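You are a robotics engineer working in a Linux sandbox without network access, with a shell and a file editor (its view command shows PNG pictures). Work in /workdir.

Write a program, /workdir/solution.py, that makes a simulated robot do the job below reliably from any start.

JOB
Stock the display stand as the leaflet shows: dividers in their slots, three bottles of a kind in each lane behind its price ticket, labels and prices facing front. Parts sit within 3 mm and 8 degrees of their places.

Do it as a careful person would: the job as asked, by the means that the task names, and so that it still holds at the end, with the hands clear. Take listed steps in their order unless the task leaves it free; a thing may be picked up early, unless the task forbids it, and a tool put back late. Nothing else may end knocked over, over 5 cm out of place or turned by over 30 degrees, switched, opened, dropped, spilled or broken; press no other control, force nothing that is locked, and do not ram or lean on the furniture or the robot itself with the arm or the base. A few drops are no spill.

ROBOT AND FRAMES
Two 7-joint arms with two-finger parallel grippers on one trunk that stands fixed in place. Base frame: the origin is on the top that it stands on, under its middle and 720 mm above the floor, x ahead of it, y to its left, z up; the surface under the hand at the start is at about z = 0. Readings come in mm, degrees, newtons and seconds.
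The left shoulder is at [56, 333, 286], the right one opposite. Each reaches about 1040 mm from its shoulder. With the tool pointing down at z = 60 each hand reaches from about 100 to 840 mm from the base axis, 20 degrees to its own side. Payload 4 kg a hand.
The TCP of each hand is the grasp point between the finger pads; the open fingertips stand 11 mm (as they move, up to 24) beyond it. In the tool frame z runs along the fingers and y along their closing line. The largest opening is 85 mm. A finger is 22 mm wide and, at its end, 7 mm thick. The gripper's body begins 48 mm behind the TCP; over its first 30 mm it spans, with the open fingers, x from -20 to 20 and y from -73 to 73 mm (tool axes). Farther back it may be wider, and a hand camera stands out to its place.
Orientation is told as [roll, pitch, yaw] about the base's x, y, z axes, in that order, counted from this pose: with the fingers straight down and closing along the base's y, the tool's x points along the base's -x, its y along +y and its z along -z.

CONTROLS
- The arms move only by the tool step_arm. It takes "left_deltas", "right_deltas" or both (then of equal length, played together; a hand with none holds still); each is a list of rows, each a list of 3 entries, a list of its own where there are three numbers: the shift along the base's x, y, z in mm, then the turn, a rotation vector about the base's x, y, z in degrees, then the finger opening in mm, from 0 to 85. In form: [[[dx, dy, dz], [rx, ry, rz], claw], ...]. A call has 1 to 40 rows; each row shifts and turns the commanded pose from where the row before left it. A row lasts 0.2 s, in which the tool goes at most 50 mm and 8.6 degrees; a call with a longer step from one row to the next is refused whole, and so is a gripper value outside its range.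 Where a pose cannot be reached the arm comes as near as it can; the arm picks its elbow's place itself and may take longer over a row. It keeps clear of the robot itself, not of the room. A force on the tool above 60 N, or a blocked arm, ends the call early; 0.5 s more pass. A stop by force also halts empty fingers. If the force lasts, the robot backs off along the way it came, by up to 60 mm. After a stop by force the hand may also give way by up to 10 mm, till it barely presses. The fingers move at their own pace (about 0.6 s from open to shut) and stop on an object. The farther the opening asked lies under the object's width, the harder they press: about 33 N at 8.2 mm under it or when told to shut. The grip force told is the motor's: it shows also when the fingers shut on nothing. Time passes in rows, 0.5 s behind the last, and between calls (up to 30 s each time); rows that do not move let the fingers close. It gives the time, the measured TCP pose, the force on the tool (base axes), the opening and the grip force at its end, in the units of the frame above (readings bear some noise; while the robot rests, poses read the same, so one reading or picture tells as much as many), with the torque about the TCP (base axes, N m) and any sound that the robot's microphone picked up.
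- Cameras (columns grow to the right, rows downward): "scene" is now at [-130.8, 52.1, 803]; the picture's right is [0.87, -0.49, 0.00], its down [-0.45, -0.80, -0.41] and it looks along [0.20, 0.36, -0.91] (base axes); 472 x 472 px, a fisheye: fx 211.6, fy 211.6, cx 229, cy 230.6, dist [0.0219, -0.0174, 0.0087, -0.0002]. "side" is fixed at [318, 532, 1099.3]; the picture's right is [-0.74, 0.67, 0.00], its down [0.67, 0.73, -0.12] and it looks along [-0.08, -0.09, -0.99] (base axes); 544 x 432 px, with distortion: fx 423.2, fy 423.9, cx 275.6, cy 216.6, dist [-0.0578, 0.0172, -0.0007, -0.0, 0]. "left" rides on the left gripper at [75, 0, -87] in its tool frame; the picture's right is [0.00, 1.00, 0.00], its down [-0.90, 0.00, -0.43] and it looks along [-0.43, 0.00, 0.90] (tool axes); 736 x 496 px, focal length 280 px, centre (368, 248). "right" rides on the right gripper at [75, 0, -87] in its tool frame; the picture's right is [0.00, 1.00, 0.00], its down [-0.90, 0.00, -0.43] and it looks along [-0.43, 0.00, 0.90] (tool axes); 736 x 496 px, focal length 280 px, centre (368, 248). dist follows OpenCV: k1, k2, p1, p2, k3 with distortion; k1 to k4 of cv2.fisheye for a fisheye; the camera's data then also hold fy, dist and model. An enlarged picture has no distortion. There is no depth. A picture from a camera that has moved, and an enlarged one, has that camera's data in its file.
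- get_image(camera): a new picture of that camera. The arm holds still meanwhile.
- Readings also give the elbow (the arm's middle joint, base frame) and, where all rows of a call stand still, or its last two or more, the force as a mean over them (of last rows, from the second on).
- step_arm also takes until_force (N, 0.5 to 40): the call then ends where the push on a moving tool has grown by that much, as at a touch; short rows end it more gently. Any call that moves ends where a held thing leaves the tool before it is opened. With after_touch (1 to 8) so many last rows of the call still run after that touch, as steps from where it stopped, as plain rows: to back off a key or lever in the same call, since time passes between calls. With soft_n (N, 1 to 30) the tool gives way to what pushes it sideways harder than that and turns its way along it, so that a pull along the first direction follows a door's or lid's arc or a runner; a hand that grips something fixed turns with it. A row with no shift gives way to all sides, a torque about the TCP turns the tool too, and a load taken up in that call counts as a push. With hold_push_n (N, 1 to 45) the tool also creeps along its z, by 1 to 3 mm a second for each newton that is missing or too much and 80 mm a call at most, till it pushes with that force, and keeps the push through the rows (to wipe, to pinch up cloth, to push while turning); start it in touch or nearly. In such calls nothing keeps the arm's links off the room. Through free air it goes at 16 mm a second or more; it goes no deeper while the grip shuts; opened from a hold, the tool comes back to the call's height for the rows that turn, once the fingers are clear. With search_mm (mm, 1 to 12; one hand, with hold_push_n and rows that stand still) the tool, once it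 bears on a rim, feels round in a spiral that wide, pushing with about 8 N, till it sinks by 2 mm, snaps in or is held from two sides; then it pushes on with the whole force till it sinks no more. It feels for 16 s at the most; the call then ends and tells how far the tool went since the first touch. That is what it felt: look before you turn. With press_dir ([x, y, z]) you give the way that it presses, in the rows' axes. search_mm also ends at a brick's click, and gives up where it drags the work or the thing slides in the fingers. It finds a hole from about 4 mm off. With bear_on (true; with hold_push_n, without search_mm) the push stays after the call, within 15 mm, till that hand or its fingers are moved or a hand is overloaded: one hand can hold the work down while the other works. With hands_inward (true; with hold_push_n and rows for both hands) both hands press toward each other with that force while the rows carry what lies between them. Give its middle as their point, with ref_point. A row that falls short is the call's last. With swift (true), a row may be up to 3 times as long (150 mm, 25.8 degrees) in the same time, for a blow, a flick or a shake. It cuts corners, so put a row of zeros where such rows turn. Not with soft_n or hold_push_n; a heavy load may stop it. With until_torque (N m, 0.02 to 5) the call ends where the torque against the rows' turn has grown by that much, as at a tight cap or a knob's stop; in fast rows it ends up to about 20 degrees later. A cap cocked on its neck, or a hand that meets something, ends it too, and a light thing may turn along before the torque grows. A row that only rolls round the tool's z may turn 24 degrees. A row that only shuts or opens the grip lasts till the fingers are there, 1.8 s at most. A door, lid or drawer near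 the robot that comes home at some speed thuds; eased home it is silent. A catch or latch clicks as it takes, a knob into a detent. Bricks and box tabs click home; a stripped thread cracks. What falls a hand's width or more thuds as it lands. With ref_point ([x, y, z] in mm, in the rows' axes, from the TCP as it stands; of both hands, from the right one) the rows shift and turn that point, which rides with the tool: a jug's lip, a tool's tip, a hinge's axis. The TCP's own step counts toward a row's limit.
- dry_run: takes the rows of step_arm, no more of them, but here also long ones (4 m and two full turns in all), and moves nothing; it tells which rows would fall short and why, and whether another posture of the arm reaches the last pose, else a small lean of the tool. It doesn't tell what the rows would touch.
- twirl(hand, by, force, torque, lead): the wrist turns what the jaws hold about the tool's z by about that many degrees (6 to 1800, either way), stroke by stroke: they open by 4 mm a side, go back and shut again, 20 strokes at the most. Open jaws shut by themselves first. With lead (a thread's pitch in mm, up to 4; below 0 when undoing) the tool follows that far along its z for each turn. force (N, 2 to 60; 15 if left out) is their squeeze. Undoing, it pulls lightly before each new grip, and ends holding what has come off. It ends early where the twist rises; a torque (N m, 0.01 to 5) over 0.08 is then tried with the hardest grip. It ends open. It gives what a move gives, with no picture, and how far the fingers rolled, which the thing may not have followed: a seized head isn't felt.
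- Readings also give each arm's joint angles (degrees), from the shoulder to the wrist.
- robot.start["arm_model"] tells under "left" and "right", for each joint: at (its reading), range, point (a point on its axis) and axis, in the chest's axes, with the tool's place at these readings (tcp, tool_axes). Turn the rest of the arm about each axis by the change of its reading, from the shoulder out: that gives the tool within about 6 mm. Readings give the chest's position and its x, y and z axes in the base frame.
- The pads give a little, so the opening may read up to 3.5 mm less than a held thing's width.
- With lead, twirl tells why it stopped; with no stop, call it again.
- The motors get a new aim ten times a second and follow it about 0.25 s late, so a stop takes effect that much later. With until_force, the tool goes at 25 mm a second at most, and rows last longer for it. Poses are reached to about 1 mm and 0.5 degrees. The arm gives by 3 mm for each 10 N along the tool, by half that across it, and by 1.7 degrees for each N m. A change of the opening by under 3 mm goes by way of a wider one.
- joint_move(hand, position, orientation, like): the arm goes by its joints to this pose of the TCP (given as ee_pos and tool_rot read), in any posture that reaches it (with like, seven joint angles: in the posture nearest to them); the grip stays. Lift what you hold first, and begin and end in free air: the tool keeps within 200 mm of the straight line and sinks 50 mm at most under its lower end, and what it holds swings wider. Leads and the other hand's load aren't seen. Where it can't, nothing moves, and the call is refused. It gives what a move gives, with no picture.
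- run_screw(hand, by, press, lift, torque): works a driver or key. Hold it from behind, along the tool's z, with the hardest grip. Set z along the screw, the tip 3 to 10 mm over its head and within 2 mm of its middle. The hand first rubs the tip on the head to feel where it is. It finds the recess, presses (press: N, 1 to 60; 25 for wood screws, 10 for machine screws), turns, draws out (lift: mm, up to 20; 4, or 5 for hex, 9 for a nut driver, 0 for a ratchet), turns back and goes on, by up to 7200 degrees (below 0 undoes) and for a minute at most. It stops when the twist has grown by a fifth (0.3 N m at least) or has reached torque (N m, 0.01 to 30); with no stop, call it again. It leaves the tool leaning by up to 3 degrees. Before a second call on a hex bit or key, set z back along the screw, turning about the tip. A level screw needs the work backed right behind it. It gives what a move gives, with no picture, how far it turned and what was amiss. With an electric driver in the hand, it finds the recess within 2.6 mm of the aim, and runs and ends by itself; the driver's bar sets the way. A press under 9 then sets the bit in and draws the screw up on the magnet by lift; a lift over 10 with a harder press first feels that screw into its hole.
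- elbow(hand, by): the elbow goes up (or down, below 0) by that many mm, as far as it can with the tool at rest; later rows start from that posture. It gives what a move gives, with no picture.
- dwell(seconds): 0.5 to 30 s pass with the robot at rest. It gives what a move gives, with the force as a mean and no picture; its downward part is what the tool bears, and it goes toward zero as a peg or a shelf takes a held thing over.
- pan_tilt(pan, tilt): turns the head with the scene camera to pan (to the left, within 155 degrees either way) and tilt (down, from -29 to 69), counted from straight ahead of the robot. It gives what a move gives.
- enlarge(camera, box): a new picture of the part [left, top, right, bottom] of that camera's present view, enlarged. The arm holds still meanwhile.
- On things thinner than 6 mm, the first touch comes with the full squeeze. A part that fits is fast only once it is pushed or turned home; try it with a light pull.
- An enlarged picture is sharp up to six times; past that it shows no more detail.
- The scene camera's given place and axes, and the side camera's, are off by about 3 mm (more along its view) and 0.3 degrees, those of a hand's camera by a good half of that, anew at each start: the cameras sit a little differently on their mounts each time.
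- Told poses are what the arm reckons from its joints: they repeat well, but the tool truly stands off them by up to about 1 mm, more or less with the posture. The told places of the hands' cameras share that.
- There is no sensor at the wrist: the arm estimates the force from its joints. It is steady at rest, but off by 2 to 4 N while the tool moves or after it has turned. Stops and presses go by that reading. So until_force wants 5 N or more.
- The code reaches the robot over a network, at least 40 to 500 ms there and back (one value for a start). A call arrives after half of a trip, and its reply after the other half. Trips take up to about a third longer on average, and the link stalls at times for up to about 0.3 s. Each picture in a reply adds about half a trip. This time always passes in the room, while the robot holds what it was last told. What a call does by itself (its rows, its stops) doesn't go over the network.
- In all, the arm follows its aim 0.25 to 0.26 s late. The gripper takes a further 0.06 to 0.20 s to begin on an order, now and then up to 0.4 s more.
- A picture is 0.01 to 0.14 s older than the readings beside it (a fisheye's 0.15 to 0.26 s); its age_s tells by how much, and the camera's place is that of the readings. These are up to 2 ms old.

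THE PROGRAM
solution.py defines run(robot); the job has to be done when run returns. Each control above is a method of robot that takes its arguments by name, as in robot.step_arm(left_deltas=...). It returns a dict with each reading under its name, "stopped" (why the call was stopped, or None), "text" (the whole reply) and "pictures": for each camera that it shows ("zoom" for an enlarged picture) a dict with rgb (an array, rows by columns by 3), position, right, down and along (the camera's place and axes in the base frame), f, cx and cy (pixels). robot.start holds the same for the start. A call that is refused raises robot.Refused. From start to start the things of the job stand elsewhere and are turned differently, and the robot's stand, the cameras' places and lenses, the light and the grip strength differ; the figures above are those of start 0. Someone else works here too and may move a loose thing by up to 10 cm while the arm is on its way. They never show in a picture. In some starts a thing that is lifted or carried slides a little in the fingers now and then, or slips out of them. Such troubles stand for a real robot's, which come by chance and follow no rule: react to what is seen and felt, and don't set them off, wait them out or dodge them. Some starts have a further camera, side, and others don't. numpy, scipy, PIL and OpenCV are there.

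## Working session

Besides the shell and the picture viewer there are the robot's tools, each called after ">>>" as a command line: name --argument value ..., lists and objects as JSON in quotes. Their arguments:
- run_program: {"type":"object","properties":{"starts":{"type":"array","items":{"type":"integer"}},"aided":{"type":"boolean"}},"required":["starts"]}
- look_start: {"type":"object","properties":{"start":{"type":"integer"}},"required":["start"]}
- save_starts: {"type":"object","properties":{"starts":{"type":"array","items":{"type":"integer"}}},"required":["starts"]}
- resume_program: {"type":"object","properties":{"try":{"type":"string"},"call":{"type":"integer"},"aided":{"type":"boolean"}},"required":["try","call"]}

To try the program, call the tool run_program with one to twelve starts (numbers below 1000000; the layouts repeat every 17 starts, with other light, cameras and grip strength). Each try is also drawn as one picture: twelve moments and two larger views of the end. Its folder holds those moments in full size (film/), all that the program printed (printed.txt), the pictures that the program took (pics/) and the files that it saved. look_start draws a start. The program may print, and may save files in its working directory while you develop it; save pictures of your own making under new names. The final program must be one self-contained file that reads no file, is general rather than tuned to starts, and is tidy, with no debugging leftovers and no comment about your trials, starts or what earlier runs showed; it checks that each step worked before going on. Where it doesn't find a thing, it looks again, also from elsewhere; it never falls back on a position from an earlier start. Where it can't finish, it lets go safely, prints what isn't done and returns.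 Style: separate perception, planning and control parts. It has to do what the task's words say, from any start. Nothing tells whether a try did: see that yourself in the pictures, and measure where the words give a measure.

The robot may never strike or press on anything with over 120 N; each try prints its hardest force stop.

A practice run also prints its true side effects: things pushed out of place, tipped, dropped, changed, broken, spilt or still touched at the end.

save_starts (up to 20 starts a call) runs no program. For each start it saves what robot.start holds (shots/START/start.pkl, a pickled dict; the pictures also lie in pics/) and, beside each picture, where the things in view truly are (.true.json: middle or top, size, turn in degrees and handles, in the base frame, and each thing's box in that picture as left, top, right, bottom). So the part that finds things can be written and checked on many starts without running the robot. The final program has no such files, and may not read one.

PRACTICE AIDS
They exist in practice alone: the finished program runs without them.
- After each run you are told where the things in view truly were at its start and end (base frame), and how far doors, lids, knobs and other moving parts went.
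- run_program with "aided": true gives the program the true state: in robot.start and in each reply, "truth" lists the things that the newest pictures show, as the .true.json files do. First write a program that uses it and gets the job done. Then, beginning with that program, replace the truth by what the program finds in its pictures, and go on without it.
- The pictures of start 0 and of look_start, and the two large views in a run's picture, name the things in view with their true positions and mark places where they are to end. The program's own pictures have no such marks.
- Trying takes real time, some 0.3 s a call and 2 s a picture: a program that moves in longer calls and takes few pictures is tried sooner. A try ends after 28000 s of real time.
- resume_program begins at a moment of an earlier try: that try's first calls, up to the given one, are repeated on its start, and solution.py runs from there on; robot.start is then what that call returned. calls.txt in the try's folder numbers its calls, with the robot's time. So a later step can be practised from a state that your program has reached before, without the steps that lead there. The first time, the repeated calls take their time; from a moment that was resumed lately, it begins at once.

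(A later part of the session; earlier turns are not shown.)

```bash
cd /workdir && cat src/34_planner.py src/40_control.py
```

```text
ABOVE_BOTTLES = 138.0
HOVER = 45.0

# How to take a part. The pose is the one it is to have in the stand's frame, or None if it needs regrasping first.
Choice = collections.namedtuple("Choice", "arm part grasp pose")
# How to draw a fallen plate into the open: the tool's pose on it, the level way to go, and the plate's pose after it.
Drag = collections.namedtuple("Drag", "arm tool way pose")


def towards(azimuth, tilt):
    """The direction that is tilted from straight up toward an azimuth."""
    return (turn(Z * azimuth) @ turn(Y * tilt))[:3, 2]


def slant_costs(tools):
    """The cost of tool poses for slanting so much that the wrist comes low."""
    slant = angle_between(tools[:, :3, 2], -Z)
    return np.where(slant < 68, 2 * np.maximum(slant - 50, 0), np.inf)


class Planner:
    """Chooses arms, grasps, views and routes, and learns to shun poses that have failed."""

    def __init__(self, arms):
        self.arms, self.scene, self.failures = arms, None, []
        self.body = [MAST] + [cylinder(50, 0, 700).at(shift(*arm.reach.shoulder[:2])) for arm in arms]
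        self.random = np.random.default_rng(0)

    def other(self, arm):
        return self.arms[arm is self.arms[0]]

    def things(self, arm, without=None):
        """What may be in an arm's way or sight: the known things, and the other hand if that offers a part."""
        other = self.other(arm)
        offering = [solid.at(other.pose) for solid in hand_solids(other.opening)] if other.load else []
        return offering + (self.scene.solids(without) if self.scene else [])

    def shun(self, arm, tool):
        self.failures.append((arm, tool))

    def _strain(self, arm, tools):
        """The cost of tool poses for joints near their ends and for earlier failures; endless out of reach."""
        margin = arm.reach.margin(tools)
        costs = np.where(margin > -4, np.maximum(20 - margin, 0) + 8 * np.maximum(3 - margin, 0), np.inf)
        for failed in (tool for who, tool in self.failures if who is arm):
            unlikeness = np.linalg.norm((tools - failed)[:, :3] * [1.6, 1.6, 1.6, 0.02], axis=(1, 2))
            costs += 100 * np.maximum(1 - unlikeness, 0)
        return costs

    def _crowding(self, tools, points, solids, wanted):
        """The cost of tool poses for having less room than wanted; endless where the hand would touch."""
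        clutter, lowest = self.scene.clutter, (points @ tools[:, 2, :3].T).min(0) + tools[:, 2, 3]
        room = np.minimum(clearance(tools, points, solids + self.body + ([clutter.wall] if clutter else []), wanted),
                          lowest + 6)
        unknown = clutter.room(moved_by_each(tools, points[::5])).min(1) if clutter else 20
        costs = 25 * (1 - room / wanted) + 2 * np.clip(20 - unknown, 0, 40)
        return np.where(np.minimum(room, lowest) > 1.2, costs, np.inf)

    def route(self, arm, goal, load, start=None):
        """Three legs, up, across and down: as low as clears everything, and round the robot's body."""
        start, last_joint = (arm.pose, arm.last_joint) if start is None else (start, None)
        points = load.points if load else hand_points(WIDE_OPEN)
        things = self.things(arm, load.part if load else None) + [TABLE]
        lowest = max(min(start[2, 3], goal[2, 3]), 0 if load else ABOVE_BOTTLES + fingertip(0))
        options = []
        for height in np.arange(lowest, max(lowest + 150, 340), 12):
            path = arm.reach.swing(raised(start, height), raised(goal, height), last_joint)
            bow = np.sin(np.linspace(0, np.pi, len(path))) ** 0.7
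            for _ in range(6):
                room = clearance(path, points[::3], self.body, 45.0)
                if room.min() > min(room[0], room[-1]) - 0.5:
                    break
                path[1:-1, 0, 3] += 25 * bow[1:-1]
            options.append((clearance(path, points, things, 14.0).min(), path))
            if options[-1][0] >= 14:
                break
        path = max(options, key=lambda option: option[0])[1]
        return list(path[:1]), list(path[1:]), [goal]

    def sight_lines(self, arm, part):
        """The slanting directions from which a part is seen best."""
        lines = np.array([towards(azimuth, 38) for azimuth in range(0, 360, 20)])
        points, things = moved(part.pose, part.shape.core), self.things(arm, part)
        worth = np.array([1 - hidden(things, part.middle + 270 * line, points).mean() for line in lines])
        if not part.is_bottle:
            worth *= np.minimum(abs(lines @ part.pose[:3, 1]), 0.45)
        return lines[worth >= 0.8 * worth.max()]

    def viewpoints(self, arm, points, lines, distance, near):
        """Tool poses, best first, that show the points from one of some directions and are turned like a near one."""
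        tilts = grid(range(-40, 41, 20), range(-40, 41, 20), [0])
        turns = [turn(tilt) @ turn(Z * yaw) for yaw in range(0, 360, 20) for tilt in tilts]
        sights = unit(np.array([(-0.15, 0, 1), (-0.45, 0, 1), (-0.8, 0, 1), (-0.2, -0.5, 1), (-0.2, 0.5, 1)]))
        tools, sights = np.repeat(turns @ near, len(sights), axis=0), np.tile(sights, (len(turns), 1))
        tools[:, :3, 3] = points.mean(0) - dot(tools[:, :3, :3], (CAMERA + distance * sights)[:, None])
        shown = arm.lens.shows(moved_by_each(inverse(tools), points).reshape(-1, 3)).reshape(len(tools), -1)
        costs = (self._strain(arm, tools) + 100 * (1 - shown.mean(1)) + 0.15 * angle_between(tools[:, :3, 2], -Z)
                 + 1.5 * angle_between(-dot(tools[:, :3, :3], sights[:, None])[:, None], lines).min(1)
                 + 0.06 * abs(arm.reach.spin(tools) - arm.reach.spin(near))
                 + np.maximum(ABOVE_BOTTLES + fingertip(0) - tools[:, 2, 3], 0))
        best = np.argsort(costs)[:200]
        costs = costs[best] + self._crowding(tools[best], hand_points(WIDE_OPEN), self.things(arm), 50.0)
        return tools[best[np.argsort(costs)][np.sort(costs) < np.inf]]

    def _handling_costs(self, arm, part, pose):
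        """The cost of holding a part at a pose with each grasp, and of lifting it clear from there."""
        grasps = grasps_of(part.shape)
        tools = pose @ np.array([grasp.pose for grasp in grasps])
        lifted = shift(z=ABOVE_BOTTLES if part.is_bottle else 100) @ tools
        costs = np.maximum(self._strain(arm, tools), self._strain(arm, lifted)) + slant_costs(tools)
        for fingers in {grasp.fingers for grasp in grasps}:
            chosen = (costs < np.inf) & [grasp.fingers == fingers for grasp in grasps]
            if chosen.any():
                costs[chosen] += self._crowding(tools[chosen], closing_points(*fingers), self.scene.solids(part), 8.0)
        return costs

    def placings(self, arm, part, place):
        """For each grasp, the cost of setting a part into a place, and the part's pose there in the stand's frame."""
        grasps = grasps_of(part.shape)
        if not part.is_like(place) or (part.is_bottle and part.tilt > 20) or self.scene.is_blocked(place, part):
            return np.full(len(grasps), np.inf), None
        costs = np.array([self._handling_costs(arm, part, self.scene.stand @ pose) for pose in place.twins])
        return np.where([grasp.final for grasp in grasps], costs.min(0), np.inf), np.array(place.twins)[costs.argmin(0)]

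    def _onward_costs(self, part, direct):
        """For each arm and grasp, the cost of bringing a part to its place when it may be regrasped:
        a bottle is stood on the table for that, and a plate goes from hand to hand."""
        if part.is_bottle:
            return {arm: np.minimum(direct[arm], 200) for arm in self.arms}
        costs = direct
        for _ in range(3):
            costs = {arm: np.minimum(direct[arm], (handover_costs(part.shape) + costs[self.other(arm)]).min(1))
                     for arm in self.arms}
        return costs

    def choose(self, parts, place, active):
        """The best choice for filling a place with one of some parts, or None."""
        options = []
        for part in parts:
            grasps = grasps_of(part.shape)
            taking = {arm: self._handling_costs(arm, part, part.pose) + [grasp.cost for grasp in grasps]
                      + 15 * (arm is not active) for arm in self.arms}
            placing = {arm: self.placings(arm, part, place) for arm in self.arms}
            onward = direct = {arm: placing[arm][0] for arm in self.arms}
            if min((taking[arm] + direct[arm]).min() for arm in self.arms) > 180:
                onward = self._onward_costs(part, direct)
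            for arm in self.arms:
                best = np.argmin(taking[arm] + onward[arm])
                pose = placing[arm][1][best] if onward[arm][best] == direct[arm][best] < np.inf else None
                options.append((taking[arm][best] + onward[arm][best], Choice(arm, part, grasps[best], pose)))
        cost, choice = min(options, key=lambda option: option[0], default=(np.inf, None))
        return choice if cost < np.inf else None

    def handover(self, giver, place):
        """The grasp with which the other hand should take a held plate, and the plate's pose for that, or None."""
        taker, part, grasps = self.other(giver), giver.load.part, grasps_of(giver.load.part.shape)
        onward = self._onward_costs(part, {arm: self.placings(arm, part, place)[0] for arm in self.arms})
        costs = handover_costs(part.shape)[grasps.index(giver.load.grasp)] + onward[taker]
        poses = np.tile(np.eye(4), (30000, 1, 1))
        poses[:, :3, :3] = Rotation.from_quat(self.random.normal(size=(len(poses), 4))).as_matrix()
        poses[:, :3, 3] = self.random.uniform((280, -100, 240), (440, 100, 330), (len(poses), 3))
        for grasp in (grasps[index] for index in np.argsort(costs)[:8] if costs[index] < np.inf):
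            strain = 0
            for arm, tools in ((giver, poses @ inverse(giver.load.pose)), (taker, poses @ grasp.pose)):
                strain += self._strain(arm, tools) + self._strain(arm, tools @ shift(z=-2 * HOVER))
                strain += angle_between(tools[:, :3, 2], np.array([0.2, -arm.outward, -1]))
            if strain.min() < 160:
                return grasp, poses[strain.argmin()]
        return None

    def _free_spots(self, radius):
        """Spots of the table with nothing within a radius, those near the stand first."""
        spots, solids = self.scene.clutter.bare_spots(50), self.scene.solids() + self.body
        spots = spots[np.min([solid.distance(spots + 10 * Z) for solid in solids], axis=0) > radius]
        return spots[np.argsort(np.linalg.norm(spots - self.scene.stand[:3, 3], axis=1))[:900:3]]

    def _taking_cost(self, part, pose):
        useful = [grasp.final or not part.is_bottle for grasp in grasps_of(part.shape)]
        return min(self._handling_costs(arm, part, pose)[useful].min() for arm in self.arms)

    def _slides_freely(self, plate, way):
        """Whether a plate can go a level way without coming nearer to anything that is close to it."""
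        path = np.array([shift(*step) for step in np.linspace(0, way, 30)]) @ plate.pose
        skin, core = moved_by_each(path, plate.shape.skin), moved_by_each(path, plate.shape.core)
        rooms = [np.minimum(self.scene.clutter.room(skin).min(1), 15)]
        for solid in self.scene.solids(plate) + self.body:
            if solid.distance(plate.middle) < np.linalg.norm(way) + plate.shape.length:
                rooms += [np.minimum(solid.distance(skin).min(1), 0), np.minimum(solid.distance(core).min(1), 6)]
        return all(room.min() > room[0] - 0.8 for room in rooms)

    def _ways_out(self, plate):
        """Level ways along which a plate can slide, and how it lies after each."""
        for distance, azimuth in itertools.product((20, 35, 55, 80, 110, 150), range(0, 360, 15)):
            way = distance * towards(heading(self.scene.stand[:3, 0]) + azimuth, 90)
            end = plate.middle + way
            on_table = all(low < value < high for value, (low, high) in zip(end, WORK_AREA))
            if on_table and self._slides_freely(plate, way):
                spot = upright(*end[:2], STAND_FLOOR * self.scene.over_stand(end), heading(plate.pose[:3, 0]))
                yield way, spot @ lying(plate.shape, Y * plate.pose[2, 1])

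    def drag(self, plate):
        """How to draw a fallen plate that is hard to take to where it is easier, or None."""
        def cost(way, pose):
            lagging = shift(*-8 * unit(way)) @ pose
            return max(self._taking_cost(plate, pose), self._taking_cost(plate, lagging)) + np.linalg.norm(way) / 10

        if plate.is_bottle or abs(plate.pose[2, 1]) < 0.5 or self._taking_cost(plate, plate.pose) < 55:
            return None
        (tools, costs), solids = presses(plate), self.scene.solids(plate)
        rated = sorted(((cost(*way_out), *way_out) for way_out in self._ways_out(plate)), key=lambda option: option[0])
        for _, way, pose in (option for option in rated[:8] if option[0] < 50):
            stages = [shift(*share * way) @ tools for share in (0, 0.5, 1)] + [tools @ shift(z=-HOVER)]
            crowding = np.max([self._crowding(stage, hand_points(0), solids, 8.0) for stage in stages], axis=0)
            strains = np.max([[self._strain(arm, stage) for arm in self.arms] for stage in stages], axis=0)
            totals = costs + crowding + strains
            side, index = np.unravel_index(totals.argmin(), totals.shape)
            if totals.min() < 90:
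                return Drag(self.arms[side], tools[index], way, pose)
        return None

    def resting_pose(self, arm):
        """A pose for a held part on a bare spot of the table near the stand, upright if the hold allows it, or None."""
        load, shape, yaws = arm.load, arm.load.part.shape, range(0, 360, 30)
        postures = [np.eye(4), lying(shape, -load.pose[2, :3])]
        postures += [] if load.part.is_bottle else [on_edge(shape, roll) for roll in (180, 90, -90)]
        for posture in postures:
            spots = self._free_spots(np.linalg.norm(moved(posture, shape.corners)[:, :2], axis=1).max() + 35)
            poses = np.reshape([upright(*spot, yaw) for spot in spots for yaw in yaws], (-1, 4, 4)) @ posture
            tools = poses @ inverse(load.pose)
            costs = (self._strain(arm, tools) + self._strain(arm, shift(z=ABOVE_BOTTLES) @ tools) + slant_costs(tools)
                     + 0.1 * np.linalg.norm((poses - self.scene.stand)[:, :3, 3], axis=1))
            for column in self.body:
                costs += np.maximum(270 - np.linalg.norm(poses[:, :2, 3] - column.middle[:2], axis=1), 0)
            for index in (index for index in np.argsort(costs)[:400] if costs[index] < np.inf):
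                if (self._crowding(tools[[index]], load.grasp.points, self.scene.solids(), 15.0)[0] < 20
                        and self._taking_cost(load.part, poses[index]) < 18):
                    return poses[index]
        return None


# ======================================================================================
# Control: moving the arms, and the steps of handling a part
# ======================================================================================

class Setback(Exception):
    """A step did not work out; the job looks again and plans anew."""


class Arm:
    """One arm with its gripper and camera. All moves start from the measured pose."""

    def __init__(self, robot, side):
        self.robot, self.side = robot, side
        model = robot.start["arm_model"][side]
        self.reach = Reach(np.add(robot.start["chest position"], [*model["point"][0][:2], model["point"][1][2]]))
        self.outward = np.sign(self.reach.shoulder[1])
        self._bearing_sign = np.sign(model["axis"][0][2])
        self._spin_sign = np.sign(np.dot(model["axis"][6], model["tool_axes"][2]))
        self._read(robot.start)
        self.claw, self.load = WIDE_OPEN, None
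        self.calibration = Calibration(np.eye(4), np.full(3, 200.0))
        self.lens = Lens(self.look())

    def _read(self, reply):
        self.pose = shift(*reply[f"{self.side}_ee_pos"])
        self.pose[:3, :3] = Rotation.from_euler("xyz", reply[f"{self.side}_tool_rot"], degrees=True).as_matrix()
        self.pose = self.pose @ TOOL_DOWN
        joints = reply[f"{self.side}_joint angles"]
        self.twist, self.last_joint = abs(joints[2]), self._spin_sign * joints[6]
        self.opening = float(np.clip(reply[f"{self.side}_width"], 0, WIDE_OPEN))
        return reply

    def look(self, points=None):
        """A new picture, enlarged on some points if they are given."""
        if points is None:
            picture = self.robot.get_image(camera=self.side)["pictures"][self.side]
        else:
            box = self.lens.box(moved(inverse(self.pose), points))
            picture = self.robot.enlarge(camera=self.side, box=box)["pictures"]["zoom"]
        return View(picture, self.pose, self.opening, self.calibration)

    def _rows(self, legs, stride, twist=8.0):
        """Rows along legs, each a list of poses, with even steps inside each leg."""
        rows, here = [], self.pose
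        for leg in legs:
            poses = [here, *leg]
            efforts = [max(gap(a, b) / stride, np.linalg.norm(turn_between(a, b)) / twist, 1e-6)
                       for a, b in zip(poses, poses[1:])]
            progress = np.r_[0, np.cumsum(efforts)]
            for mark in np.linspace(0, progress[-1], int(np.ceil(progress[-1])) + 1)[1:]:
                i = min(np.searchsorted(progress, mark), len(efforts)) - 1
                share, (a, b) = (mark - progress[i]) / efforts[i], poses[i:i + 2]
                there = turn(share * turn_between(a, b)) @ a
                there[:3, 3] = a[:3, 3] + share * (b - a)[:3, 3]
                rows.append(np.round([(there - here)[:3, 3], turn_between(here, there)], 3).tolist() + [self.claw])
                here = there
        return rows

    def _step(self, rows, **limits):
        reply = self._read(self.robot.step_arm(**{f"{self.side}_deltas": rows}, **limits))
        if self.load and ("left the tool" in (reply["stopped"] or "") or not self.holds(self.load.grasp.width)):
            name, self.load = self.load.part.name, None
            raise Setback(f"the {name} slipped out of the {self.side} hand")
        return reply

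    def holds(self, width):
        return max(width - 5, width / 2) < self.opening < width + 3

    def follow(self, *legs, stride=40.0, **limits):
        """Moves along the legs; returns why it ended early, or None."""
        rows = self._rows(legs, stride)
        for first in range(0, len(rows), 40):
            reply = self._step(rows[first:first + 40], **limits)
            if reply["stopped"]:
                return reply["stopped"]
        goal = legs[-1][-1]
        return "out of reach" if gap(self.pose, goal) > 6 or np.linalg.norm(turn_between(self.pose, goal)) > 4 else None

    def move(self, *legs, **settings):
        trouble = self.follow(*legs, **settings)
        if trouble:
            raise Setback(f"the {self.side} arm stopped: {trouble}")

    def creep(self, goal, stride=5.0):
        """Goes slowly toward a goal till it is there or touches something; returns the mm that are left."""
        for _ in range(6):
            before = self.pose
            stopped = self.follow([goal], stride=stride, until_force=7)
            if not stopped or min(gap(self.pose, before), gap(self.pose, goal)) < 1.5:
                break
        return gap(self.pose, goal)

    def can_follow(self, *legs):
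        """Asks the robot, without moving, whether it could go along the legs."""
        ever_fewer_rows = (self._rows(legs, 40.0 * k, 10.0 * k) for k in itertools.count(1))
        rows = next(rows for rows in ever_fewer_rows if len(rows) <= 40)
        try:
            return "every row is in reach" in self.robot.dry_run(**{f"{self.side}_deltas": rows})["text"]
        except self.robot.Refused:
            return False

    def grip(self, claw):
        self.claw = float(claw)
        self.follow([self.pose])

    def ease_open(self, claw):
        """Opens step by step, so that no pad drags the part along."""
        for step in np.minimum([self.opening + 1.2, self.opening + 4.3, claw], min(claw, WIDE_OPEN)):
            if step != self.claw:
                self.grip(step)

    def reposture(self, station):
        """Goes by its joints to a station, with the elbow straight above the arm."""
        bearing, spin = self.reach.bearing(station), self.reach.spin(station)
        like = [self._bearing_sign * bearing, 15, 0, 80, 0, 85, self._spin_sign * spin]
        orientation = Rotation.from_matrix((station @ TOOL_DOWN)[:3, :3]).as_euler("xyz", degrees=True)
        try:
            self._read(self.robot.joint_move(hand=self.side, position=station[:3, 3].tolist(),
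                                             orientation=orientation.tolist(), like=[float(angle) for angle in like]))
        except self.robot.Refused:
            self.move(self.reach.swing(self.pose, station, self.last_joint))
        if gap(self.pose, station) > 10:
            raise Setback(f"the {self.side} arm did not get to its station")
```

```bash
cd /workdir && sed -n 1,330p src/26_scene.py
```

```text
ON_LEVEL, ANY_WAY = (1, 1, 0, 0, 0, 1), (1, 1, 1, 1, 1, 1)


def guess_white(views):
    """Roughly the colour that a camera gives to white: that of the brightest pale surfaces in its views."""
    colours = np.vstack([view.rgb[::4, ::4].reshape(-1, 3) for view in views])
    return np.median(colours[colours.min(1) >= np.percentile(colours.min(1), 98)], axis=0)


def find_white(views, stand):
    """The colour that a camera gives to white, from the floor of the empty stand."""
    floor = moved(stand, grid(range(-100, 101, 10), range(-70, 71, 10), [STAND_FLOOR]))
    return np.median(np.vstack([view.colours(floor)[view.shows(floor)] for view in views]), axis=0) / FLOOR_LIGHTNESS


def best_views(views, points, others=(), most=5):
    """The views that show the most of some points from the nearest."""
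    def worth(view):
        return view.shows(points, others).mean() * view.focal / np.linalg.norm(view.eye - points.mean(0))
    return sorted(views, key=worth, reverse=True)[:most]


def tones_of(views, points, normal, others=(), facing=0.15):
    """The tones of points on a flat surface, from all the views that face it."""
    seen = [np.zeros((0, 3))]
    for view in views:
        shown = view.shows(points + 2 * normal, others) & (dot(unit(view.eye - points), normal) > facing)
        if shown.any():
            seen.append(view.tones(points[shown]))
    return np.vstack(seen)


def find_stand(views, last=None, stocked=()):
    """The stand's pose, or None. It is also sought where it was last; stocked are its parts, in its frame."""
    def fitted(pose):
        parts = [solid for part in stocked for solid in part.at(pose @ part.pose).solids]
        fits = [fit_pose(STAND, [view], pose, (3.5, 3.5, 3, 0.2, 0.2, 1), 12, parts)
                for view in best_views(views, moved(pose, STAND.core), most=4)]
        x, y, *_, yaw = np.median([fit.numbers for fit in fits], axis=0)
        support = np.median([fit.support for fit in fits])
        return support, upright(*moved(pose, (x, y, 0))[:2], 0, heading(pose[:3, 0]) + yaw)

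    looks = [[Face(PALE, upright(0, 0, STAND_FLOOR, 90), (170, 232), "band"),
              Face(PALE, shift(z=48) @ turn(X * 14), (232, 209), "band")]]
    if stocked:
        wall = Face(PALE, shift(0, 100, 44) @ turn(X * 90), (232, 60))
        looks.append([part_face(part, part.pose) for part in [*stocked[-4:][::-1], stocked[0]]] + [wall])

    def guesses():
        yield from [] if last is None else [[last]]
        spotter = Spotter(views)
        for faces in looks:
            spotted = [pose for pose, _ in spotter.spot(faces, [np.eye(4)], ON_LEVEL)]
            for _ in range(4):
                yield from ([pose, pose @ turn(Z * 180)] for pose in spotted[:1])
                spotted = [pose for pose in spotted if gap(pose, spotted[0]) > 60]

    best = 0.65, None
    for poses in guesses():
        best = max(best, *(fitted(fitted(pose)[1]) for pose in poses), key=lambda pair: pair[0])
        if best[0] > 0.8:
            break
    return best[1]


def read_lanes(views, stand):
    """The lanes' products from left to right, by the colours of the headers on the back wall, or None."""
    headers = [tones_of(views, moved(stand, grid(x + np.arange(-26, 27, 2), [98.7], range(52, 69, 2))), -stand[:3, 1])
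               for x in LANES]
    if min(map(len, headers)) < 100:
        return None
    hues = np.array([header[:, 1:].mean(0) for header in headers])

    def agreement(products):
        painted = tones(np.array([product.ticket_paint[-1] for product in products]))[:, 1:]
        return dot(unit(hues - hues.mean(0)), unit(painted)).min()

    best = max(itertools.permutations(PRODUCTS), key=agreement)
    return best if agreement(best) > 0.3 else None


def face_points(plate, side, xs, zs):
    return moved(plate.pose, grid(xs, [side * plate.shape.thickness / 2], zs))


def lettering(ticket, height, view, others):
    """Evidence from one view, from -1 to 1, that the ticket's front has light letters at about a height."""
    middle = moved(ticket.pose, (0, -3, height))
    pixels_per_area = -np.linalg.det(view.project(middle + ticket.pose[:3, ::2].T) - view.project(middle))
    if pixels_per_area < 0.3 or not view.shows(middle + np.outer((-24, 0, 24), ticket.pose[:3, 0]), others, 12).all():
        return 0.0
    points = face_points(ticket, -1, (-24, -22, 22, 24, *range(-7, 8)), height + np.arange(-8, 9))
    lightness = view.tones(points)[:, 0].reshape(19, -1)
    lighter = (lightness[4:].mean(0) - lightness[:4].mean(0)).max()
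    return np.clip(lighter / 0.15 - 2, -1, 1) * min(pixels_per_area, 1)


def read_ticket(ticket, views, others=()):
    """Turns a ticket's pose to have the price at its front and the name at its top; its clarity sums the evidence."""
    yellow = 0.0
    for side in (-1, 1):
        points = face_points(ticket, side, range(-22, 23, 4), range(15, 28, 3))
        seen = tones_of(views, points, side * ticket.pose[:3, 1], others)
        yellow += side * (likeness(seen, YELLOW) - likeness(seen, ticket.product.ticket_paint)).sum()
    if yellow > 5 + 5 * np.clip(ticket.clarity, 0, 2):
        ticket.pose = ticket.flipped(Z)
    ticket.clarity += sum(lettering(ticket, 37, view, others) - lettering(ticket, 5, view, others) for view in views)
    if ticket.clarity < -0.7:
        ticket.pose, ticket.clarity = ticket.flipped(Y), 0.0


def mantle(radius, heights):
    """Points all round a bottle at some heights, and their normals."""
    angles = np.repeat(np.linspace(0, 2 * np.pi, 16, endpoint=False), len(heights))
    normals = np.column_stack([np.cos(angles), np.sin(angles), 0 * angles])
    return radius * normals + np.outer(np.tile(heights, 16), Z), normals


def share_of(paint, part, patches, views, others):
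    """How well some patches (points, normals) of a part show a paint, from 0 to 1; a half if out of sight."""
    solids = [*others, *part.solids]
    seen = np.vstack([tones_of(views, moved(part.pose, points), normals @ part.pose[:3, :3].T, solids, 0.3)
                      for points, normals in patches])
    return likeness(seen, shaded(paint)).mean() if len(seen) > 4 else 0.5


def paint_share(part, views, others):
    """How well a bottle's cap or a plate's faces show their paint."""
    shape = part.shape
    if part.is_bottle:
        patches = [(grid((-11, 0, 11), (-11, 0, 11), [shape.height]), Z), mantle(shape.cap_radius, [shape.height - 4])]
    else:
        xs = np.linspace(-0.4, 0.4, 9) * shape.length
        patches = [(grid(xs, [side * shape.thickness / 2], (14, 22, 30)), side * Y) for side in (-1, 1)]
    return share_of(part_face(part).paint, part, patches, views, others)


def label_share(bottle, views, others):
    patch = mantle(bottle.shape.radius, np.linspace(*bottle.shape.label, 8)[1:-1])
    return share_of(bottle.product.label_paint, bottle, [patch], views, others)


def halo_share(plate, views, parts):
    """How much of a plate's paint is seen just outside its outline, where no other part is."""
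    rings = [view.rgb[view.covered(plate.solids, 5) & ~view.covered(plate.solids + parts + view.hand)] / view.white
             for view in best_views(views, moved(plate.pose, plate.shape.core))]
    return likeness(tones(np.vstack(rings + [np.ones(3)])), part_face(plate).paint).mean()


def unchanged_share(part, views):
    """How much of a part lies in unchanged parts of the views that could be compared with earlier ones."""
    points = moved(part.pose, part.shape.core)
    marks = [view.look_up(view.unchanged, points)[view.shows(points)] for view in views if view.unchanged.any()]
    return np.mean(np.hstack([0] + marks))


def freedom(part, within):
    """How far a part may be off in its own axes: one that stands keeps its height and stays upright."""
    rise, tilt = (0.4, 0.1) if part.stands else (within / 3, 4.5 if part.shape is TICKET else 3.0)
    return within / 3, within / 3, rise, tilt, tilt, 0.001 if part.is_bottle else max(tilt, within / 5)


def fit_part(part, views, others, within, spread=None):
    middle, lowest = shift(z=part.shape.height / 2), moved(part.pose, part.shape.corners)[:, 2].min()
    others = [solid for solid in others if part.stands or solid.corners[:, 2].max() > lowest + 5]

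    def place(numbers):
        return [part.pose @ middle @ nudge(numbers) @ inverse(middle)] * len(views)

    return EdgeFit(part.shape, views, place, spread or freedom(part, within), others).search(within).refine()


def settled(part):
    """A part's pose, made exact if it nearly stands or lies flat, on the table or on the stand's floor."""
    shape, (length, normal, height) = part.shape, part.pose[:3, :3].T
    if part.is_bottle and part.tilt < 3.5:
        posture = turn(Z * heading(length))
    elif part.is_bottle and abs(part.tilt - 90) < 3.5:
        posture = turn(Z * (heading(height) + 90)) @ lying(shape)
    elif not part.is_bottle and abs(part.tilt - 90) < 6.5 and abs(length[2]) * shape.length < 7:
        posture = turn(Z * heading(length)) @ lying(shape, Y * normal[2])
    else:
        return part.pose
    poses = [shift(*part.middle[:2], floor) @ posture for floor in (0, STAND_FLOOR)]
    slack = 3.5 if part.is_bottle else 6.0
    return next((pose for pose in poses if abs(part.at(pose).middle[2] - part.middle[2]) < slack), part.pose)


def slide_to_rims(plate, views, others):
    """A shift in a plate's plane that is clearly needed for its paint to end at its rims.

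    An edge fit can be content with two opposite rims, or take the print for the other two.
    """
    half, paint = np.array([plate.shape.length, 0, plate.shape.height]) / 2, shaded(ground_paint(plate))
    slides, total = np.arange(-40.0, 41), np.zeros(3)
    for along, across in ((X, Z), (Z, X)):
        marks = np.multiply.outer(half @ along + np.array([-3, 3]), (-1, 1))[..., None] + slides
        rim = half * Z + np.outer(np.linspace(-0.7, 0.7, 5), half * across)
        points = moved(plate.pose, rim + marks[..., None, None] * along)
        merit, weight = 0, 1
        for view in views:
            inner, outer = view.tones(points)
            seen = view.shows(points, others).all(0) * abs(unit(view.eye - plate.middle) @ plate.pose[:3, 1])
            merit = merit + (seen * likeness(inner, paint) * contrast_of(inner, outer)).sum((0, 2))
            weight = weight + seen.sum((0, 2))
        merit = ndimage.uniform_filter1d(merit / weight, 3)
        if merit.max() > 2 * merit[abs(slides) < 3].max() + 0.1:
            total += slides[merit.argmax()] * along
    return total


def measure(part, views, others, within):
    """Brings a part's pose up to date and returns the share of its edges that are seen; 0 if it isn't there."""
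    fit = fit_part(part, views, others, within)
    slide = np.zeros(3) if part.is_bottle or fit.support < 0.3 else slide_to_rims(part.at(fit.pose), views, others)
    if slide.any():
        fit = max(fit, fit_part(part.at(fit.pose @ shift(*slide)), views, others, within), key=lambda fit: fit.support)
    if fit.support < 0.45 or paint_share(part.at(fit.pose), views, others) < (0.2 if fit.support < 0.8 else 0.05):
        return 0.0
    part.pose = fit.pose if part.stands else settled(part.at(fit.pose))
    return fit.support


def find_seat(plate, place, views, others):
    """Gives a plate the pose of its place, or a raised one if it has not gone home; False if it isn't there."""
    plate.pose, half = place.pose, plate.shape.length / 2
    fit = fit_part(plate, views, others, 12, (1.5, 0.2, 4, 1.0, 180 / half, 0.15))
    home = fit_part(plate, views, others, 2, (0.5, 0.3, 0.1, 1.5, 0.05, 0.15))
    rise = moved(inverse(place.pose) @ fit.pose, grid((-half, half), [0], [0]))[:, 2].max()
    if rise > 6 and fit.support > max(home.support + 0.06, 0.5) and fit.count > 100:
        plate.pose = fit.pose
    return paint_share(plate, views, others) > 0.15


def find_front(bottle, views, others):
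    """Turns a standing bottle's pose to where its label is, unless that is known better already."""
    angle, clarity = read_label(bottle, views, others)
    if clarity > min(bottle.clarity, CLEAR):
        bottle.pose, bottle.clarity = bottle.pose @ turn(Z * angle), clarity


def fit_in_hand(part, view, spread, window):
    """Fits a held part's pose; spread holds shifts along the tool's axes, and turns about the pads."""
    pads = view.tool @ shift(z=fingertip(view.opening) - 8)

    def place(numbers):
        return [pads @ nudge(numbers) @ inverse(pads) @ part.pose]

    return EdgeFit(part.shape, [view], place, spread).search(window, 4000).refine()


def see_held_bottle(bottle, view, others):
    """A held bottle's pose, by its own hand's camera. That sees the label at a slant, so slight turns count less."""
    fit = fit_in_hand(bottle, view, (1, 1, 5, 0.1, 0.1, 0.01), 16)
    bottle = bottle.at(fit.pose) if fit.support > 0.5 else bottle
    angle, clarity = read_label(bottle, [view], others)
    return bottle.pose @ turn(Z * (clarity > CLEAR and abs(angle) < 18) * angle**3 / (angle**2 + 25))


def see_released_bottle(bottle, view, others):
    """The pose of a bottle that stands between the open fingers."""
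    fit = fit_part(bottle, [view], others, 8)
    return fit.pose if fit.support > 0.45 else bottle.pose


def see_held_plate(plate, view):
    """A held plate's pose, as its own hand's camera shows it edge-on."""
    fit = fit_in_hand(plate, view, (0.01, 0.5, 0.01, 0.15, 0.01, 0.15), 3)
    plate = plate.at(fit.pose) if fit.support > 0.5 else plate
    return plate.pose @ shift(*find_slide(plate, view))


def find_slide(plate, view):
    """How a plate that is seen edge-on is shifted in its own plane: its rim is even from corner to corner."""
    shape, side = plate.shape, np.sign(view.tool[:3, 0] @ plate.pose[:3, 0])
    eye = moved(inverse(plate.pose), view.eye) * [1, 0, 1]
    corners = grid([side * shape.length / 2], [0], [shape.height, 0]) - eye

    def bearings(rays):
        return np.maximum.accumulate(np.arctan2(side * rays[..., 0], -rays[..., 2]), axis=-1)

    steps = np.arange(bearings(corners)[0] - 0.1, bearings(corners)[1] + 0.1, 0.001)
    distances = np.interp(steps, bearings(corners), np.linalg.norm(corners, axis=1))
    rim = eye + distances[:, None] * np.column_stack([side * np.sin(steps), 0 * steps, -np.cos(steps)])
    across = np.outer(np.linspace(-0.3, 0.3, 9), shape.thickness * Y)
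    seen = view.tones(moved(plate.pose, rim[:, None] + across)).mean(1)
    sharp, smooth = [np.linalg.norm(ndimage.gaussian_filter1d(seen, blur, axis=0, order=1), axis=1) for blur in (2, 10)]
    change = view.shows(moved(plate.pose, rim)) * np.maximum(sharp - smooth - 0.004, 0)
    edge = change / (change + 0.02)
    slides = grid(np.arange(-8, 8, 0.2), [0], np.arange(-8, 3, 0.5))
    marks = bearings(corners + slides[:, None])
    on_rim = (steps < marks[:, 1:] - 0.015) & (abs(steps - marks[:, :1]) > 0.015)
    at_corners = np.interp(marks, steps, ndimage.maximum_filter1d(edge, 3)).sum(1)
    merit = at_corners - (edge * on_rim).max(1) - slides**2 @ [0.04, 0, 0.012]
    return np.minimum(slides[merit.argmax()], (8, 0, 0)) * (merit.max() > 0.3)


class Clutter:
    """Where the table is bare, and the space that unknown things, such as the leaflet, may take up.

    Space is free if some view looks through it at the table or at a known thing. A wall is supposed at
    the table's far edge, with room for what may stand out from it.
    """

    CELL = 15.0

    def __init__(self, views, known, stand):
        self.axes = [np.arange(0, 850, self.CELL), np.arange(*WORK_AREA[1], self.CELL), np.arange(0, 300, self.CELL)]
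        points, size = grid(*self.axes), [len(axis) for axis in self.axes]
        around = moved(stand, grid(range(-200, 201, 10), range(-200, 201, 10), [0]))
        around = around[np.min([solid.distance(around) for solid in known], axis=0) > 15]
        table = np.median(tones_of(views, around, Z), axis=0)
        bare = free = shown = 0
        for view in views:
            open_ = ~view.covered(view.hand, 6)
            on_table = ndimage.binary_erosion(self._like_table(view.tones() - table), iterations=3)
            bare = bare + view.look_up(np.float32(on_table & open_), points)
            free = free + view.look_up(np.float32((on_table | view.covered(known, 4)) & open_), points)
            shown = shown + view.look_up(np.float32(open_), points)
        beyond_robot = (points[:, 0] > 280) & (points[:, 2] < points[:, 0] - 280)
        taken = ndimage.binary_opening(((free == 0) & (shown >= 3) & beyond_robot).reshape(size), np.ones((2, 2, 2)))
        self._room = (ndimage.distance_transform_edt(~taken) - ndimage.distance_transform_edt(taken) - 0.5) * self.CELL
        self._bare = ndimage.distance_transform_edt(bare.reshape(size)[..., 0] >= 2) * self.CELL
        farthest = ((self._bare > 2 * self.CELL) * self.axes[0][:, None]).max(0)
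        edge = max(np.percentile(farthest, 95) + 2 * self.CELL, WORK_AREA[0][1] + self.CELL)
        self.wall = along_y([(edge, 0), (2000, 0), (2000, 900), (edge - 70, 900), (edge - 70, 150)], (-2000, 2000))

    @staticmethod
    def _like_table(differences):
        """Where tones differ from the table's no more than light, shade and their warm and cool casts explain."""
```

```bash
cd /workdir && sed -n 330,650p src/26_scene.py
```

```text
        """Where tones differ from the table's no more than light, shade and their warm and cool casts explain."""
        lighter, redder, bluer = cv2.split(cv2.GaussianBlur(differences, (0, 0), 1.5))
        cooler, greener = (bluer - redder) / 2, -(bluer + redder) / 2
        return (abs(lighter) < 0.7) & (abs(cooler) < 0.15) & (greener < 0.08) & (greener > 0.2 * cooler.clip(0) - 0.035)

    def room(self, points):
        """The distance from each point to unknown things; below 0 within them."""
        cells = (points - [axis[0] for axis in self.axes]) / self.CELL
        above = np.maximum(points[..., 2] - self.axes[2][-1], 0)
        return ndimage.map_coordinates(self._room, np.moveaxis(cells, -1, 0), order=1, mode="nearest") + 3 * above

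    def bare_spots(self, radius):
        return grid(*self.axes[:2], [0])[self._bare.ravel() > radius]


class Scene:
    """The stand, its places, and the parts that are known to be somewhere and are not in a hand."""

    def __init__(self, stand, products):
        self.stand, self.places = stand, leaflet_places(products)
        self.parts, self.holders, self.refuted = [], [], []
        self.clutter = self.first_views = None

    def on_stand(self, place):
        return place.at(self.stand @ place.pose)

    def over_stand(self, point, margin=0.0):
        return (abs(moved(inverse(self.stand), point)[..., :2]) < np.add((116, 101.5), margin)).all(-1)

    def centred_in_lane(self, tool):
        """A tool pose that closes across a lane, brought to the lane's very middle; any other stays as it is."""
        local = inverse(self.stand) @ tool
        lane = min(LANES, key=lambda x: abs(x - local[0, 3]))
        if not self.over_stand(tool[:3, 3]) or abs(lane - local[0, 3]) > 10 or abs(local[0, 1]) < 0.97:
            return tool
        return self.stand @ upright(lane, *local[1:3, 3], -90 * np.sign(local[0, 1])) @ TOOL_DOWN

    def part_solids(self, without=None):
        return [solid for part in self.parts if part is not without for solid in part.solids]

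    def solids(self, without=None):
        return STAND.at(self.stand) + self.holders + self.part_solids(without)

    def missing(self, kind):
        return sum(place.is_like(kind) for place in self.places) - sum(part.is_like(kind) for part in self.parts)

    def occupant(self, place):
        """The part that stands in a place, well or badly, or None."""
        return next((part for part in self.parts
                     if part.is_like(place) and part.tilt < 20 and part.miss(self.on_stand(place))[0] < 20), None)

    def is_filled(self, place, slack):
        """Whether a plate is home in its place, or a bottle within slack mm and as many degrees as go with that."""
        part, slack = self.occupant(place), slack if place.is_bottle else 0.5
        return part is not None and bool(np.all(np.array(part.miss(self.on_stand(place))) <= (slack, slack * 8 / 3)))

    def placed(self):
        return [part for part in map(self.occupant, self.places) if part]

    def loose(self):
        placed = self.placed()
        return [part for part in self.parts if part not in placed]

    def strays(self):
        return [part for part in self.loose() if self.over_stand(moved(part.pose, part.shape.skin)).any()]

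    def _blocks(self, part, place):
        way_in = [place.at(shift(z=height) @ self.stand @ place.pose) for height in (0, 40)]
        return any(part.overlaps(way) or way.overlaps(part) for way in way_in)

    def is_blocked(self, place, part):
        return any(self._blocks(stray, place) for stray in self.strays() if stray is not part)

    def candidates(self, place):
        """The parts of which one is to be moved next in order to fill a place."""
        strays = [part for part in self.strays() if part.is_bottle or part.is_like(place) or self._blocks(part, place)]
        occupant = self.occupant(place)
        return strays or ([occupant] if occupant else [part for part in self.loose() if part.is_like(place)])

    def neighbours(self, parts):
        """The bottles that may keep a hand from some parts, the nearest first."""
        def distance(bottle):
            skins = [moved(part.pose, part.shape.skin) for part in parts]
            return min((solid.distance(skin).min() for skin in skins for solid in bottle.solids), default=np.inf)

        bottles = [part for part in self.parts if part.is_bottle and part not in parts]
        return sorted((bottle for bottle in bottles if distance(bottle) < 50), key=distance)

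    def move_stand(self, stand):
        for part in self.parts:
            if self.over_stand(part.middle):
                part.pose = stand @ inverse(self.stand) @ part.pose
        self.stand = stand

    def measure_stand(self, view, held=()):
        """Brings the stand's pose up to date from a close view; False if it isn't where it was."""
        fit = self._fit_stand(view, held)
        if fit.count > 50 and fit.support > (0.6 if fit.count > 120 else 0.8):
            self.move_stand(fit.pose)
        return fit.count <= 120 or fit.support > 0.6

    def _fit_stand(self, view, held=()):
        level = upright(*self.stand[:2, 3], 0, heading(self.stand[:3, 0]))
        return fit_pose(STAND, [view], level, (2, 2, 0.6, 0.08, 0.08, 0.5), 7, [*self.part_solids(), *held])

    def inspect(self, views):
        """Measures the parts in the stand against the stand itself; False if something isn't there."""
        fits = [fit for fit in map(self._fit_stand, views) if fit.support > 0.55]
        if len(fits) < 2:
            return False
        views, count = [fit.views[0].carried(self.stand @ inverse(fit.pose)) for fit in fits], len(self.parts)
        for place, part in [(place, self.occupant(place)) for place in self.places if self.occupant(place)]:
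            others = self.solids(part)
            if part.is_bottle:
                there = any(measure(part, views, others, within) for within in (10, 20))
            else:
                there = find_seat(part, self.on_stand(place), views, others)
            if not there:
                self.parts.remove(part)
            elif part.shape is TICKET:
                read_ticket(part, views, others)
        return len(self.parts) == count

    def foremost_bottles(self):
        """The bottle at the front of each lane."""
        return list({part.product: part for part in self.placed() if part.is_bottle}.values())

    def unread_tickets(self):
        """The tickets in the stand that may be upside down, since their names have not been seen."""
        return [part for part in self.placed() if part.shape is TICKET and part.clarity < 0.7]

    def inspect_print(self, part, view):
        """Reads a bottle's label or a ticket in the stand from a close view."""
        others = self.solids(part)
        fit = fit_part(part, [view], others, 4)
        if fit.support > 0.45:
            read = find_front if part.is_bottle else read_ticket
            read(part, [view.carried(part.pose @ inverse(fit.pose))], others)

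    def survey(self, views):
        """Finds anew all the parts but those that are in their places."""
        self.parts = self.placed()
        self.first_views, placed = self.first_views or views, len(self.parts)
        for view in views:
            view.compare(self.first_views)
        doubtful = self._admit_clear(self._standing_bottles(views), views, 0.45)
        doubtful += self._admit_clear(self._racked_plates(views), views, 0.28)
        for kind in self._missing_kinds():
            doubtful += self._fallen(kind, views) + self._in_lanes(kind, views)
        self._admit_likeliest(doubtful, views)
        for part in self.parts[placed:]:
            self.holders += holder_of(part) if part.stands and not part.is_bottle else []
            self._find_front(part, views)
        self.clutter = Clutter(views, self.solids(), self.stand)

    def _missing_kinds(self):
        return list({place.name: place for place in self.places if self.missing(place)}.values())

    def _has_room_for(self, part):
        may_touch = not part.stands or self.over_stand(part.middle)
        return self.missing(part) and not any(part.overlaps(other, may_touch) or other.overlaps(part, may_touch)
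                                              for other in self.parts)

    def _is_refuted(self, part):
        return any(part.is_like(other) and part.miss(other)[0] < 12 for other in self.refuted)

    def _credibility(self, part, views):
        """Measures a supposed part, and tells from 0 to 1 how well its edges and paints are seen."""
        others = self.solids()
        views = best_views(views, moved(part.pose, part.shape.core), others)
        support = measure(part, views, others, 8)
        if support and not part.stands:
            support = measure(part, views, others, 8)
        label = label_share(part, views, others) if part.is_bottle else 0.5
        return support * np.sqrt(paint_share(part, views, others) * label)

    def _admit_clear(self, guesses, views, least):
        """Takes up the (score, part) guesses that score well and bear measuring; returns the next best parts."""
        for part in distinct(guesses, least, 30):
            if self._has_room_for(part) and not self._is_refuted(part) and self._credibility(part, views) > 0.2:
                self.parts.append(part)
        rest = [(score, part) for score, part in guesses if score > 0.15 and self._has_room_for(part)]
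        return distinct(rest, 0.15, 8)

    def _likelihood(self, part, views):
        """A stricter credibility. What seemed to lie there from the outset is hardly a fallen part."""
        likelihood = self._credibility(part, views) * (0.4 if self._is_refuted(part) else 1)
        if likelihood and not part.is_bottle:
            likelihood *= (1 - halo_share(part, views, self.part_solids())) ** (2 if part.product else 1)
        if likelihood and not part.stands:
            likelihood *= (1 - 0.9 * unchanged_share(part, views)) * (1 - self._sunk_share(part)) ** 3
        return likelihood

    def _admit_likeliest(self, parts, views):
        rated = [(self._likelihood(part, views), part) for part in parts if self._has_room_for(part)]
        for credibility, part in sorted(rated, key=lambda pair: -pair[0]):
            if credibility > 0.1 and self._has_room_for(part):
                self.parts.append(part)

    def _standing_bottles(self, views):
        """Guesses, as (score, part), of bottles that stand on the table or in the stand."""
        spotter = Spotter(views, self.part_solids())
        return [(score, kind.at(pose)) for kind in self._missing_kinds() if kind.is_bottle for floor in (0, STAND_FLOOR)
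                for pose, score in spotter.spot([part_face(kind)], [shift(z=floor)], (1, 1, 0, 0, 0, 0))
                if self.over_stand(pose[:3, 3]) == (floor > 0)]

    def _racked_plates(self, views):
        """Guesses, as (score, part), of dividers in their rack and tickets in their strip."""
        spotter = Spotter(views, self.part_solids())
        bands = {TICKET: Face(WOOD, shift(z=8), (70, 36), "band"),
                 DIVIDER: Face(SLATE, shift(z=DIVIDER.height), (DIVIDER.length, DIVIDER.thickness), "band")}
        return [(score, kind.at(pose)) for kind in self._missing_kinds() if not kind.is_bottle
                for pose, score in spotter.spot([part_face(kind), bands[kind.shape]], [shift(z=HOLDER_FLOOR)], ON_LEVEL)
                if not self.over_stand(pose[:3, 3])]

    def _fallen(self, kind, views):
        """Supposed parts of a kind that lie on the table, lie in the stand, or lean anywhere."""
        shape, flat, spotter = kind.shape, lying(kind.shape), Spotter(views, self.part_solids() + [MAST], 0.7)
        if kind.is_bottle:
            faces = [Face(shaded(paint), shift(z=np.mean(ends)) @ turn(X * 90), (2 * radius, np.ptp(ends)))
                     for paint, radius, ends in ((kind.product.label_paint, shape.radius, shape.label),
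                                                 (kind.product.cap_paint, shape.cap_radius, shape.cap))]
            leans = [shift(z=height) @ turn(X * roll) @ flat for height, roll in ((0, 0), (14, 0), (45, 0), (35, -40))]
        else:
            faces = [Face(shaded(part_face(kind.at(flat)).paint), part_face(kind).pose, (shape.length, shape.height))]
            leans = [shift(z=height) @ turn(tip) @ flat for height in (20, 35, 55)
                     for tip in (0 * X, 30 * X, 60 * X, 90 * X, 45 * Y, 90 * Y)[:4 if shape is DIVIDER else 6]]
        round_stand = np.add.outer(self.stand[:2, 3], (-150, 150))
        searches = (([flat], ON_LEVEL, REACHED_AREA, 8), ([shift(z=STAND_FLOOR) @ flat], ON_LEVEL, round_stand, 4),
                    (leans, ANY_WAY, WORK_AREA, 10), (leans, ANY_WAY, round_stand, 4))
        found = []
        for postures, freedoms, area, most in searches:
            guesses = [(score, kind.at(pose)) for pose, score in spotter.spot(faces, postures, freedoms, area)]
            resting = [(score, part) for score, part in guesses if score > 0.12 and self._rests(part)]
            found += distinct(resting, 0.12, most)
        return found

    def _in_lanes(self, kind, views):
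        """Supposed bottles of a kind that lie along a lane, where the dividers hide much of them."""
        others, found = self.solids(), []
        views = best_views(views, moved(self.stand, grid(LANES, (-50, 0, 50), [50])), others)
        for yaw in (0, 180) if kind.is_bottle else ():
            bottles = [kind.at(self.stand @ upright(x, STAND_MIDDLE + y, STAND_FLOOR, yaw) @ lying(kind.shape))
                       for x in LANES for y in range(-36, 37, 8)]
            found += distinct([(paint_share(bottle, views, others) * label_share(bottle, views, others), bottle)
                               for bottle in bottles if self._has_room_for(bottle)], 0.05, 3)
        return found

    def _sunk_share(self, part):
        """How much of a supposed part would stick in the table, the stand or a holder."""
        points, solids = moved(part.pose, part.shape.core) + 2 * Z, [TABLE, *STAND.at(self.stand), *self.holders]
        return np.mean(np.min([solid.distance(points) for solid in solids], axis=0) < 0)

    def _crosses_divider(self, part):
        """Whether a supposed ticket would pass through a divider, well under its top edge."""
        for divider in self.parts if part.shape is TICKET else ():
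            x, y, z = moved(inverse(divider.pose) @ part.pose, TICKET.skin).T
            beside = y[(abs(x) < DIVIDER.length / 2 - 8) & (z > -5)]
            if divider.shape is DIVIDER and z.max() < DIVIDER.height - 5 and (beside > 0).any() and (beside < 0).any():
                return True
        return False

    def _rests(self, part):
        """Whether a part could lie as it is supposed to: on the table or on a known thing."""
        points = moved(part.pose, part.shape.skin)
        return (points[:, 2].min() > -12 and MAST.distance(part.middle) > 30 and not self._crosses_divider(part)
                and min(solid.distance(points).min() for solid in [TABLE, *self.solids()]) < 12)

    def _find_front(self, part, views):
        """Turns a part's pose so that its top is up and its front is where the print says."""
        others = self.solids(part)
        views = best_views(views, moved(part.pose, part.shape.core), others, 10)
        if not part.is_bottle and part.tilt > 90:
            part.pose = part.flipped(X)
        if part.shape is TICKET:
            read_ticket(part, views, others)
            part.clarity += 3 * part.stands
        if part.is_bottle and part.tilt < 20:
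            find_front(part, views, others)
            part.clarity = min(part.clarity, CLEAR / 2)


def distinct(guesses, least, most):
    """Copies of the best parts of (score, part) guesses that lie apart, up to so many of a kind."""
    parts = []
    for score, part in sorted(guesses, key=lambda pair: -pair[0]):
        gaps = [np.linalg.norm(other.middle - part.middle) for other in parts if other.is_like(part)]
        if score > least and len(gaps) < most and min(gaps, default=np.inf) > 6:
            parts.append(part.at(part.pose))
    return parts


def ground_paint(plate):
    """A plate's paint. A fallen ticket may look washed out, as it mirrors the light from above."""
    if plate.product is None:
        return SLATE
    paint = plate.product.ticket_paint
    return paint if plate.stands else (*paint, 0.48 * np.array(paint[-1]) + 0.2)


def part_face(part, pose=np.eye(4)):
    """The top of a bottle's cap, or the face of a plate."""
    shape = part.shape
    if part.is_bottle:
        return Face(part.product.cap_paint, pose @ shift(z=shape.height), 2 * [2 * shape.cap_radius], "disc")
    paint = ground_paint(part) + (YELLOW if part.product else ())
    return Face(paint, pose @ shift(z=shape.height / 2) @ turn(X * 90), (shape.length, shape.height))


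def holder_of(plate):
    """The piece of the rack or of the ticket strip in which a plate stands."""
    if plate.product:
        return [block((-44, 44), (-18, 18), (-HOLDER_FLOOR, 8)).at(plate.pose)]
    return [block(xs, (-18, 18), (-HOLDER_FLOOR, top)).at(plate.pose)
            for xs, top in (((-58, -42), 15), ((-42, 42), 0), ((42, 58), 15))]
```

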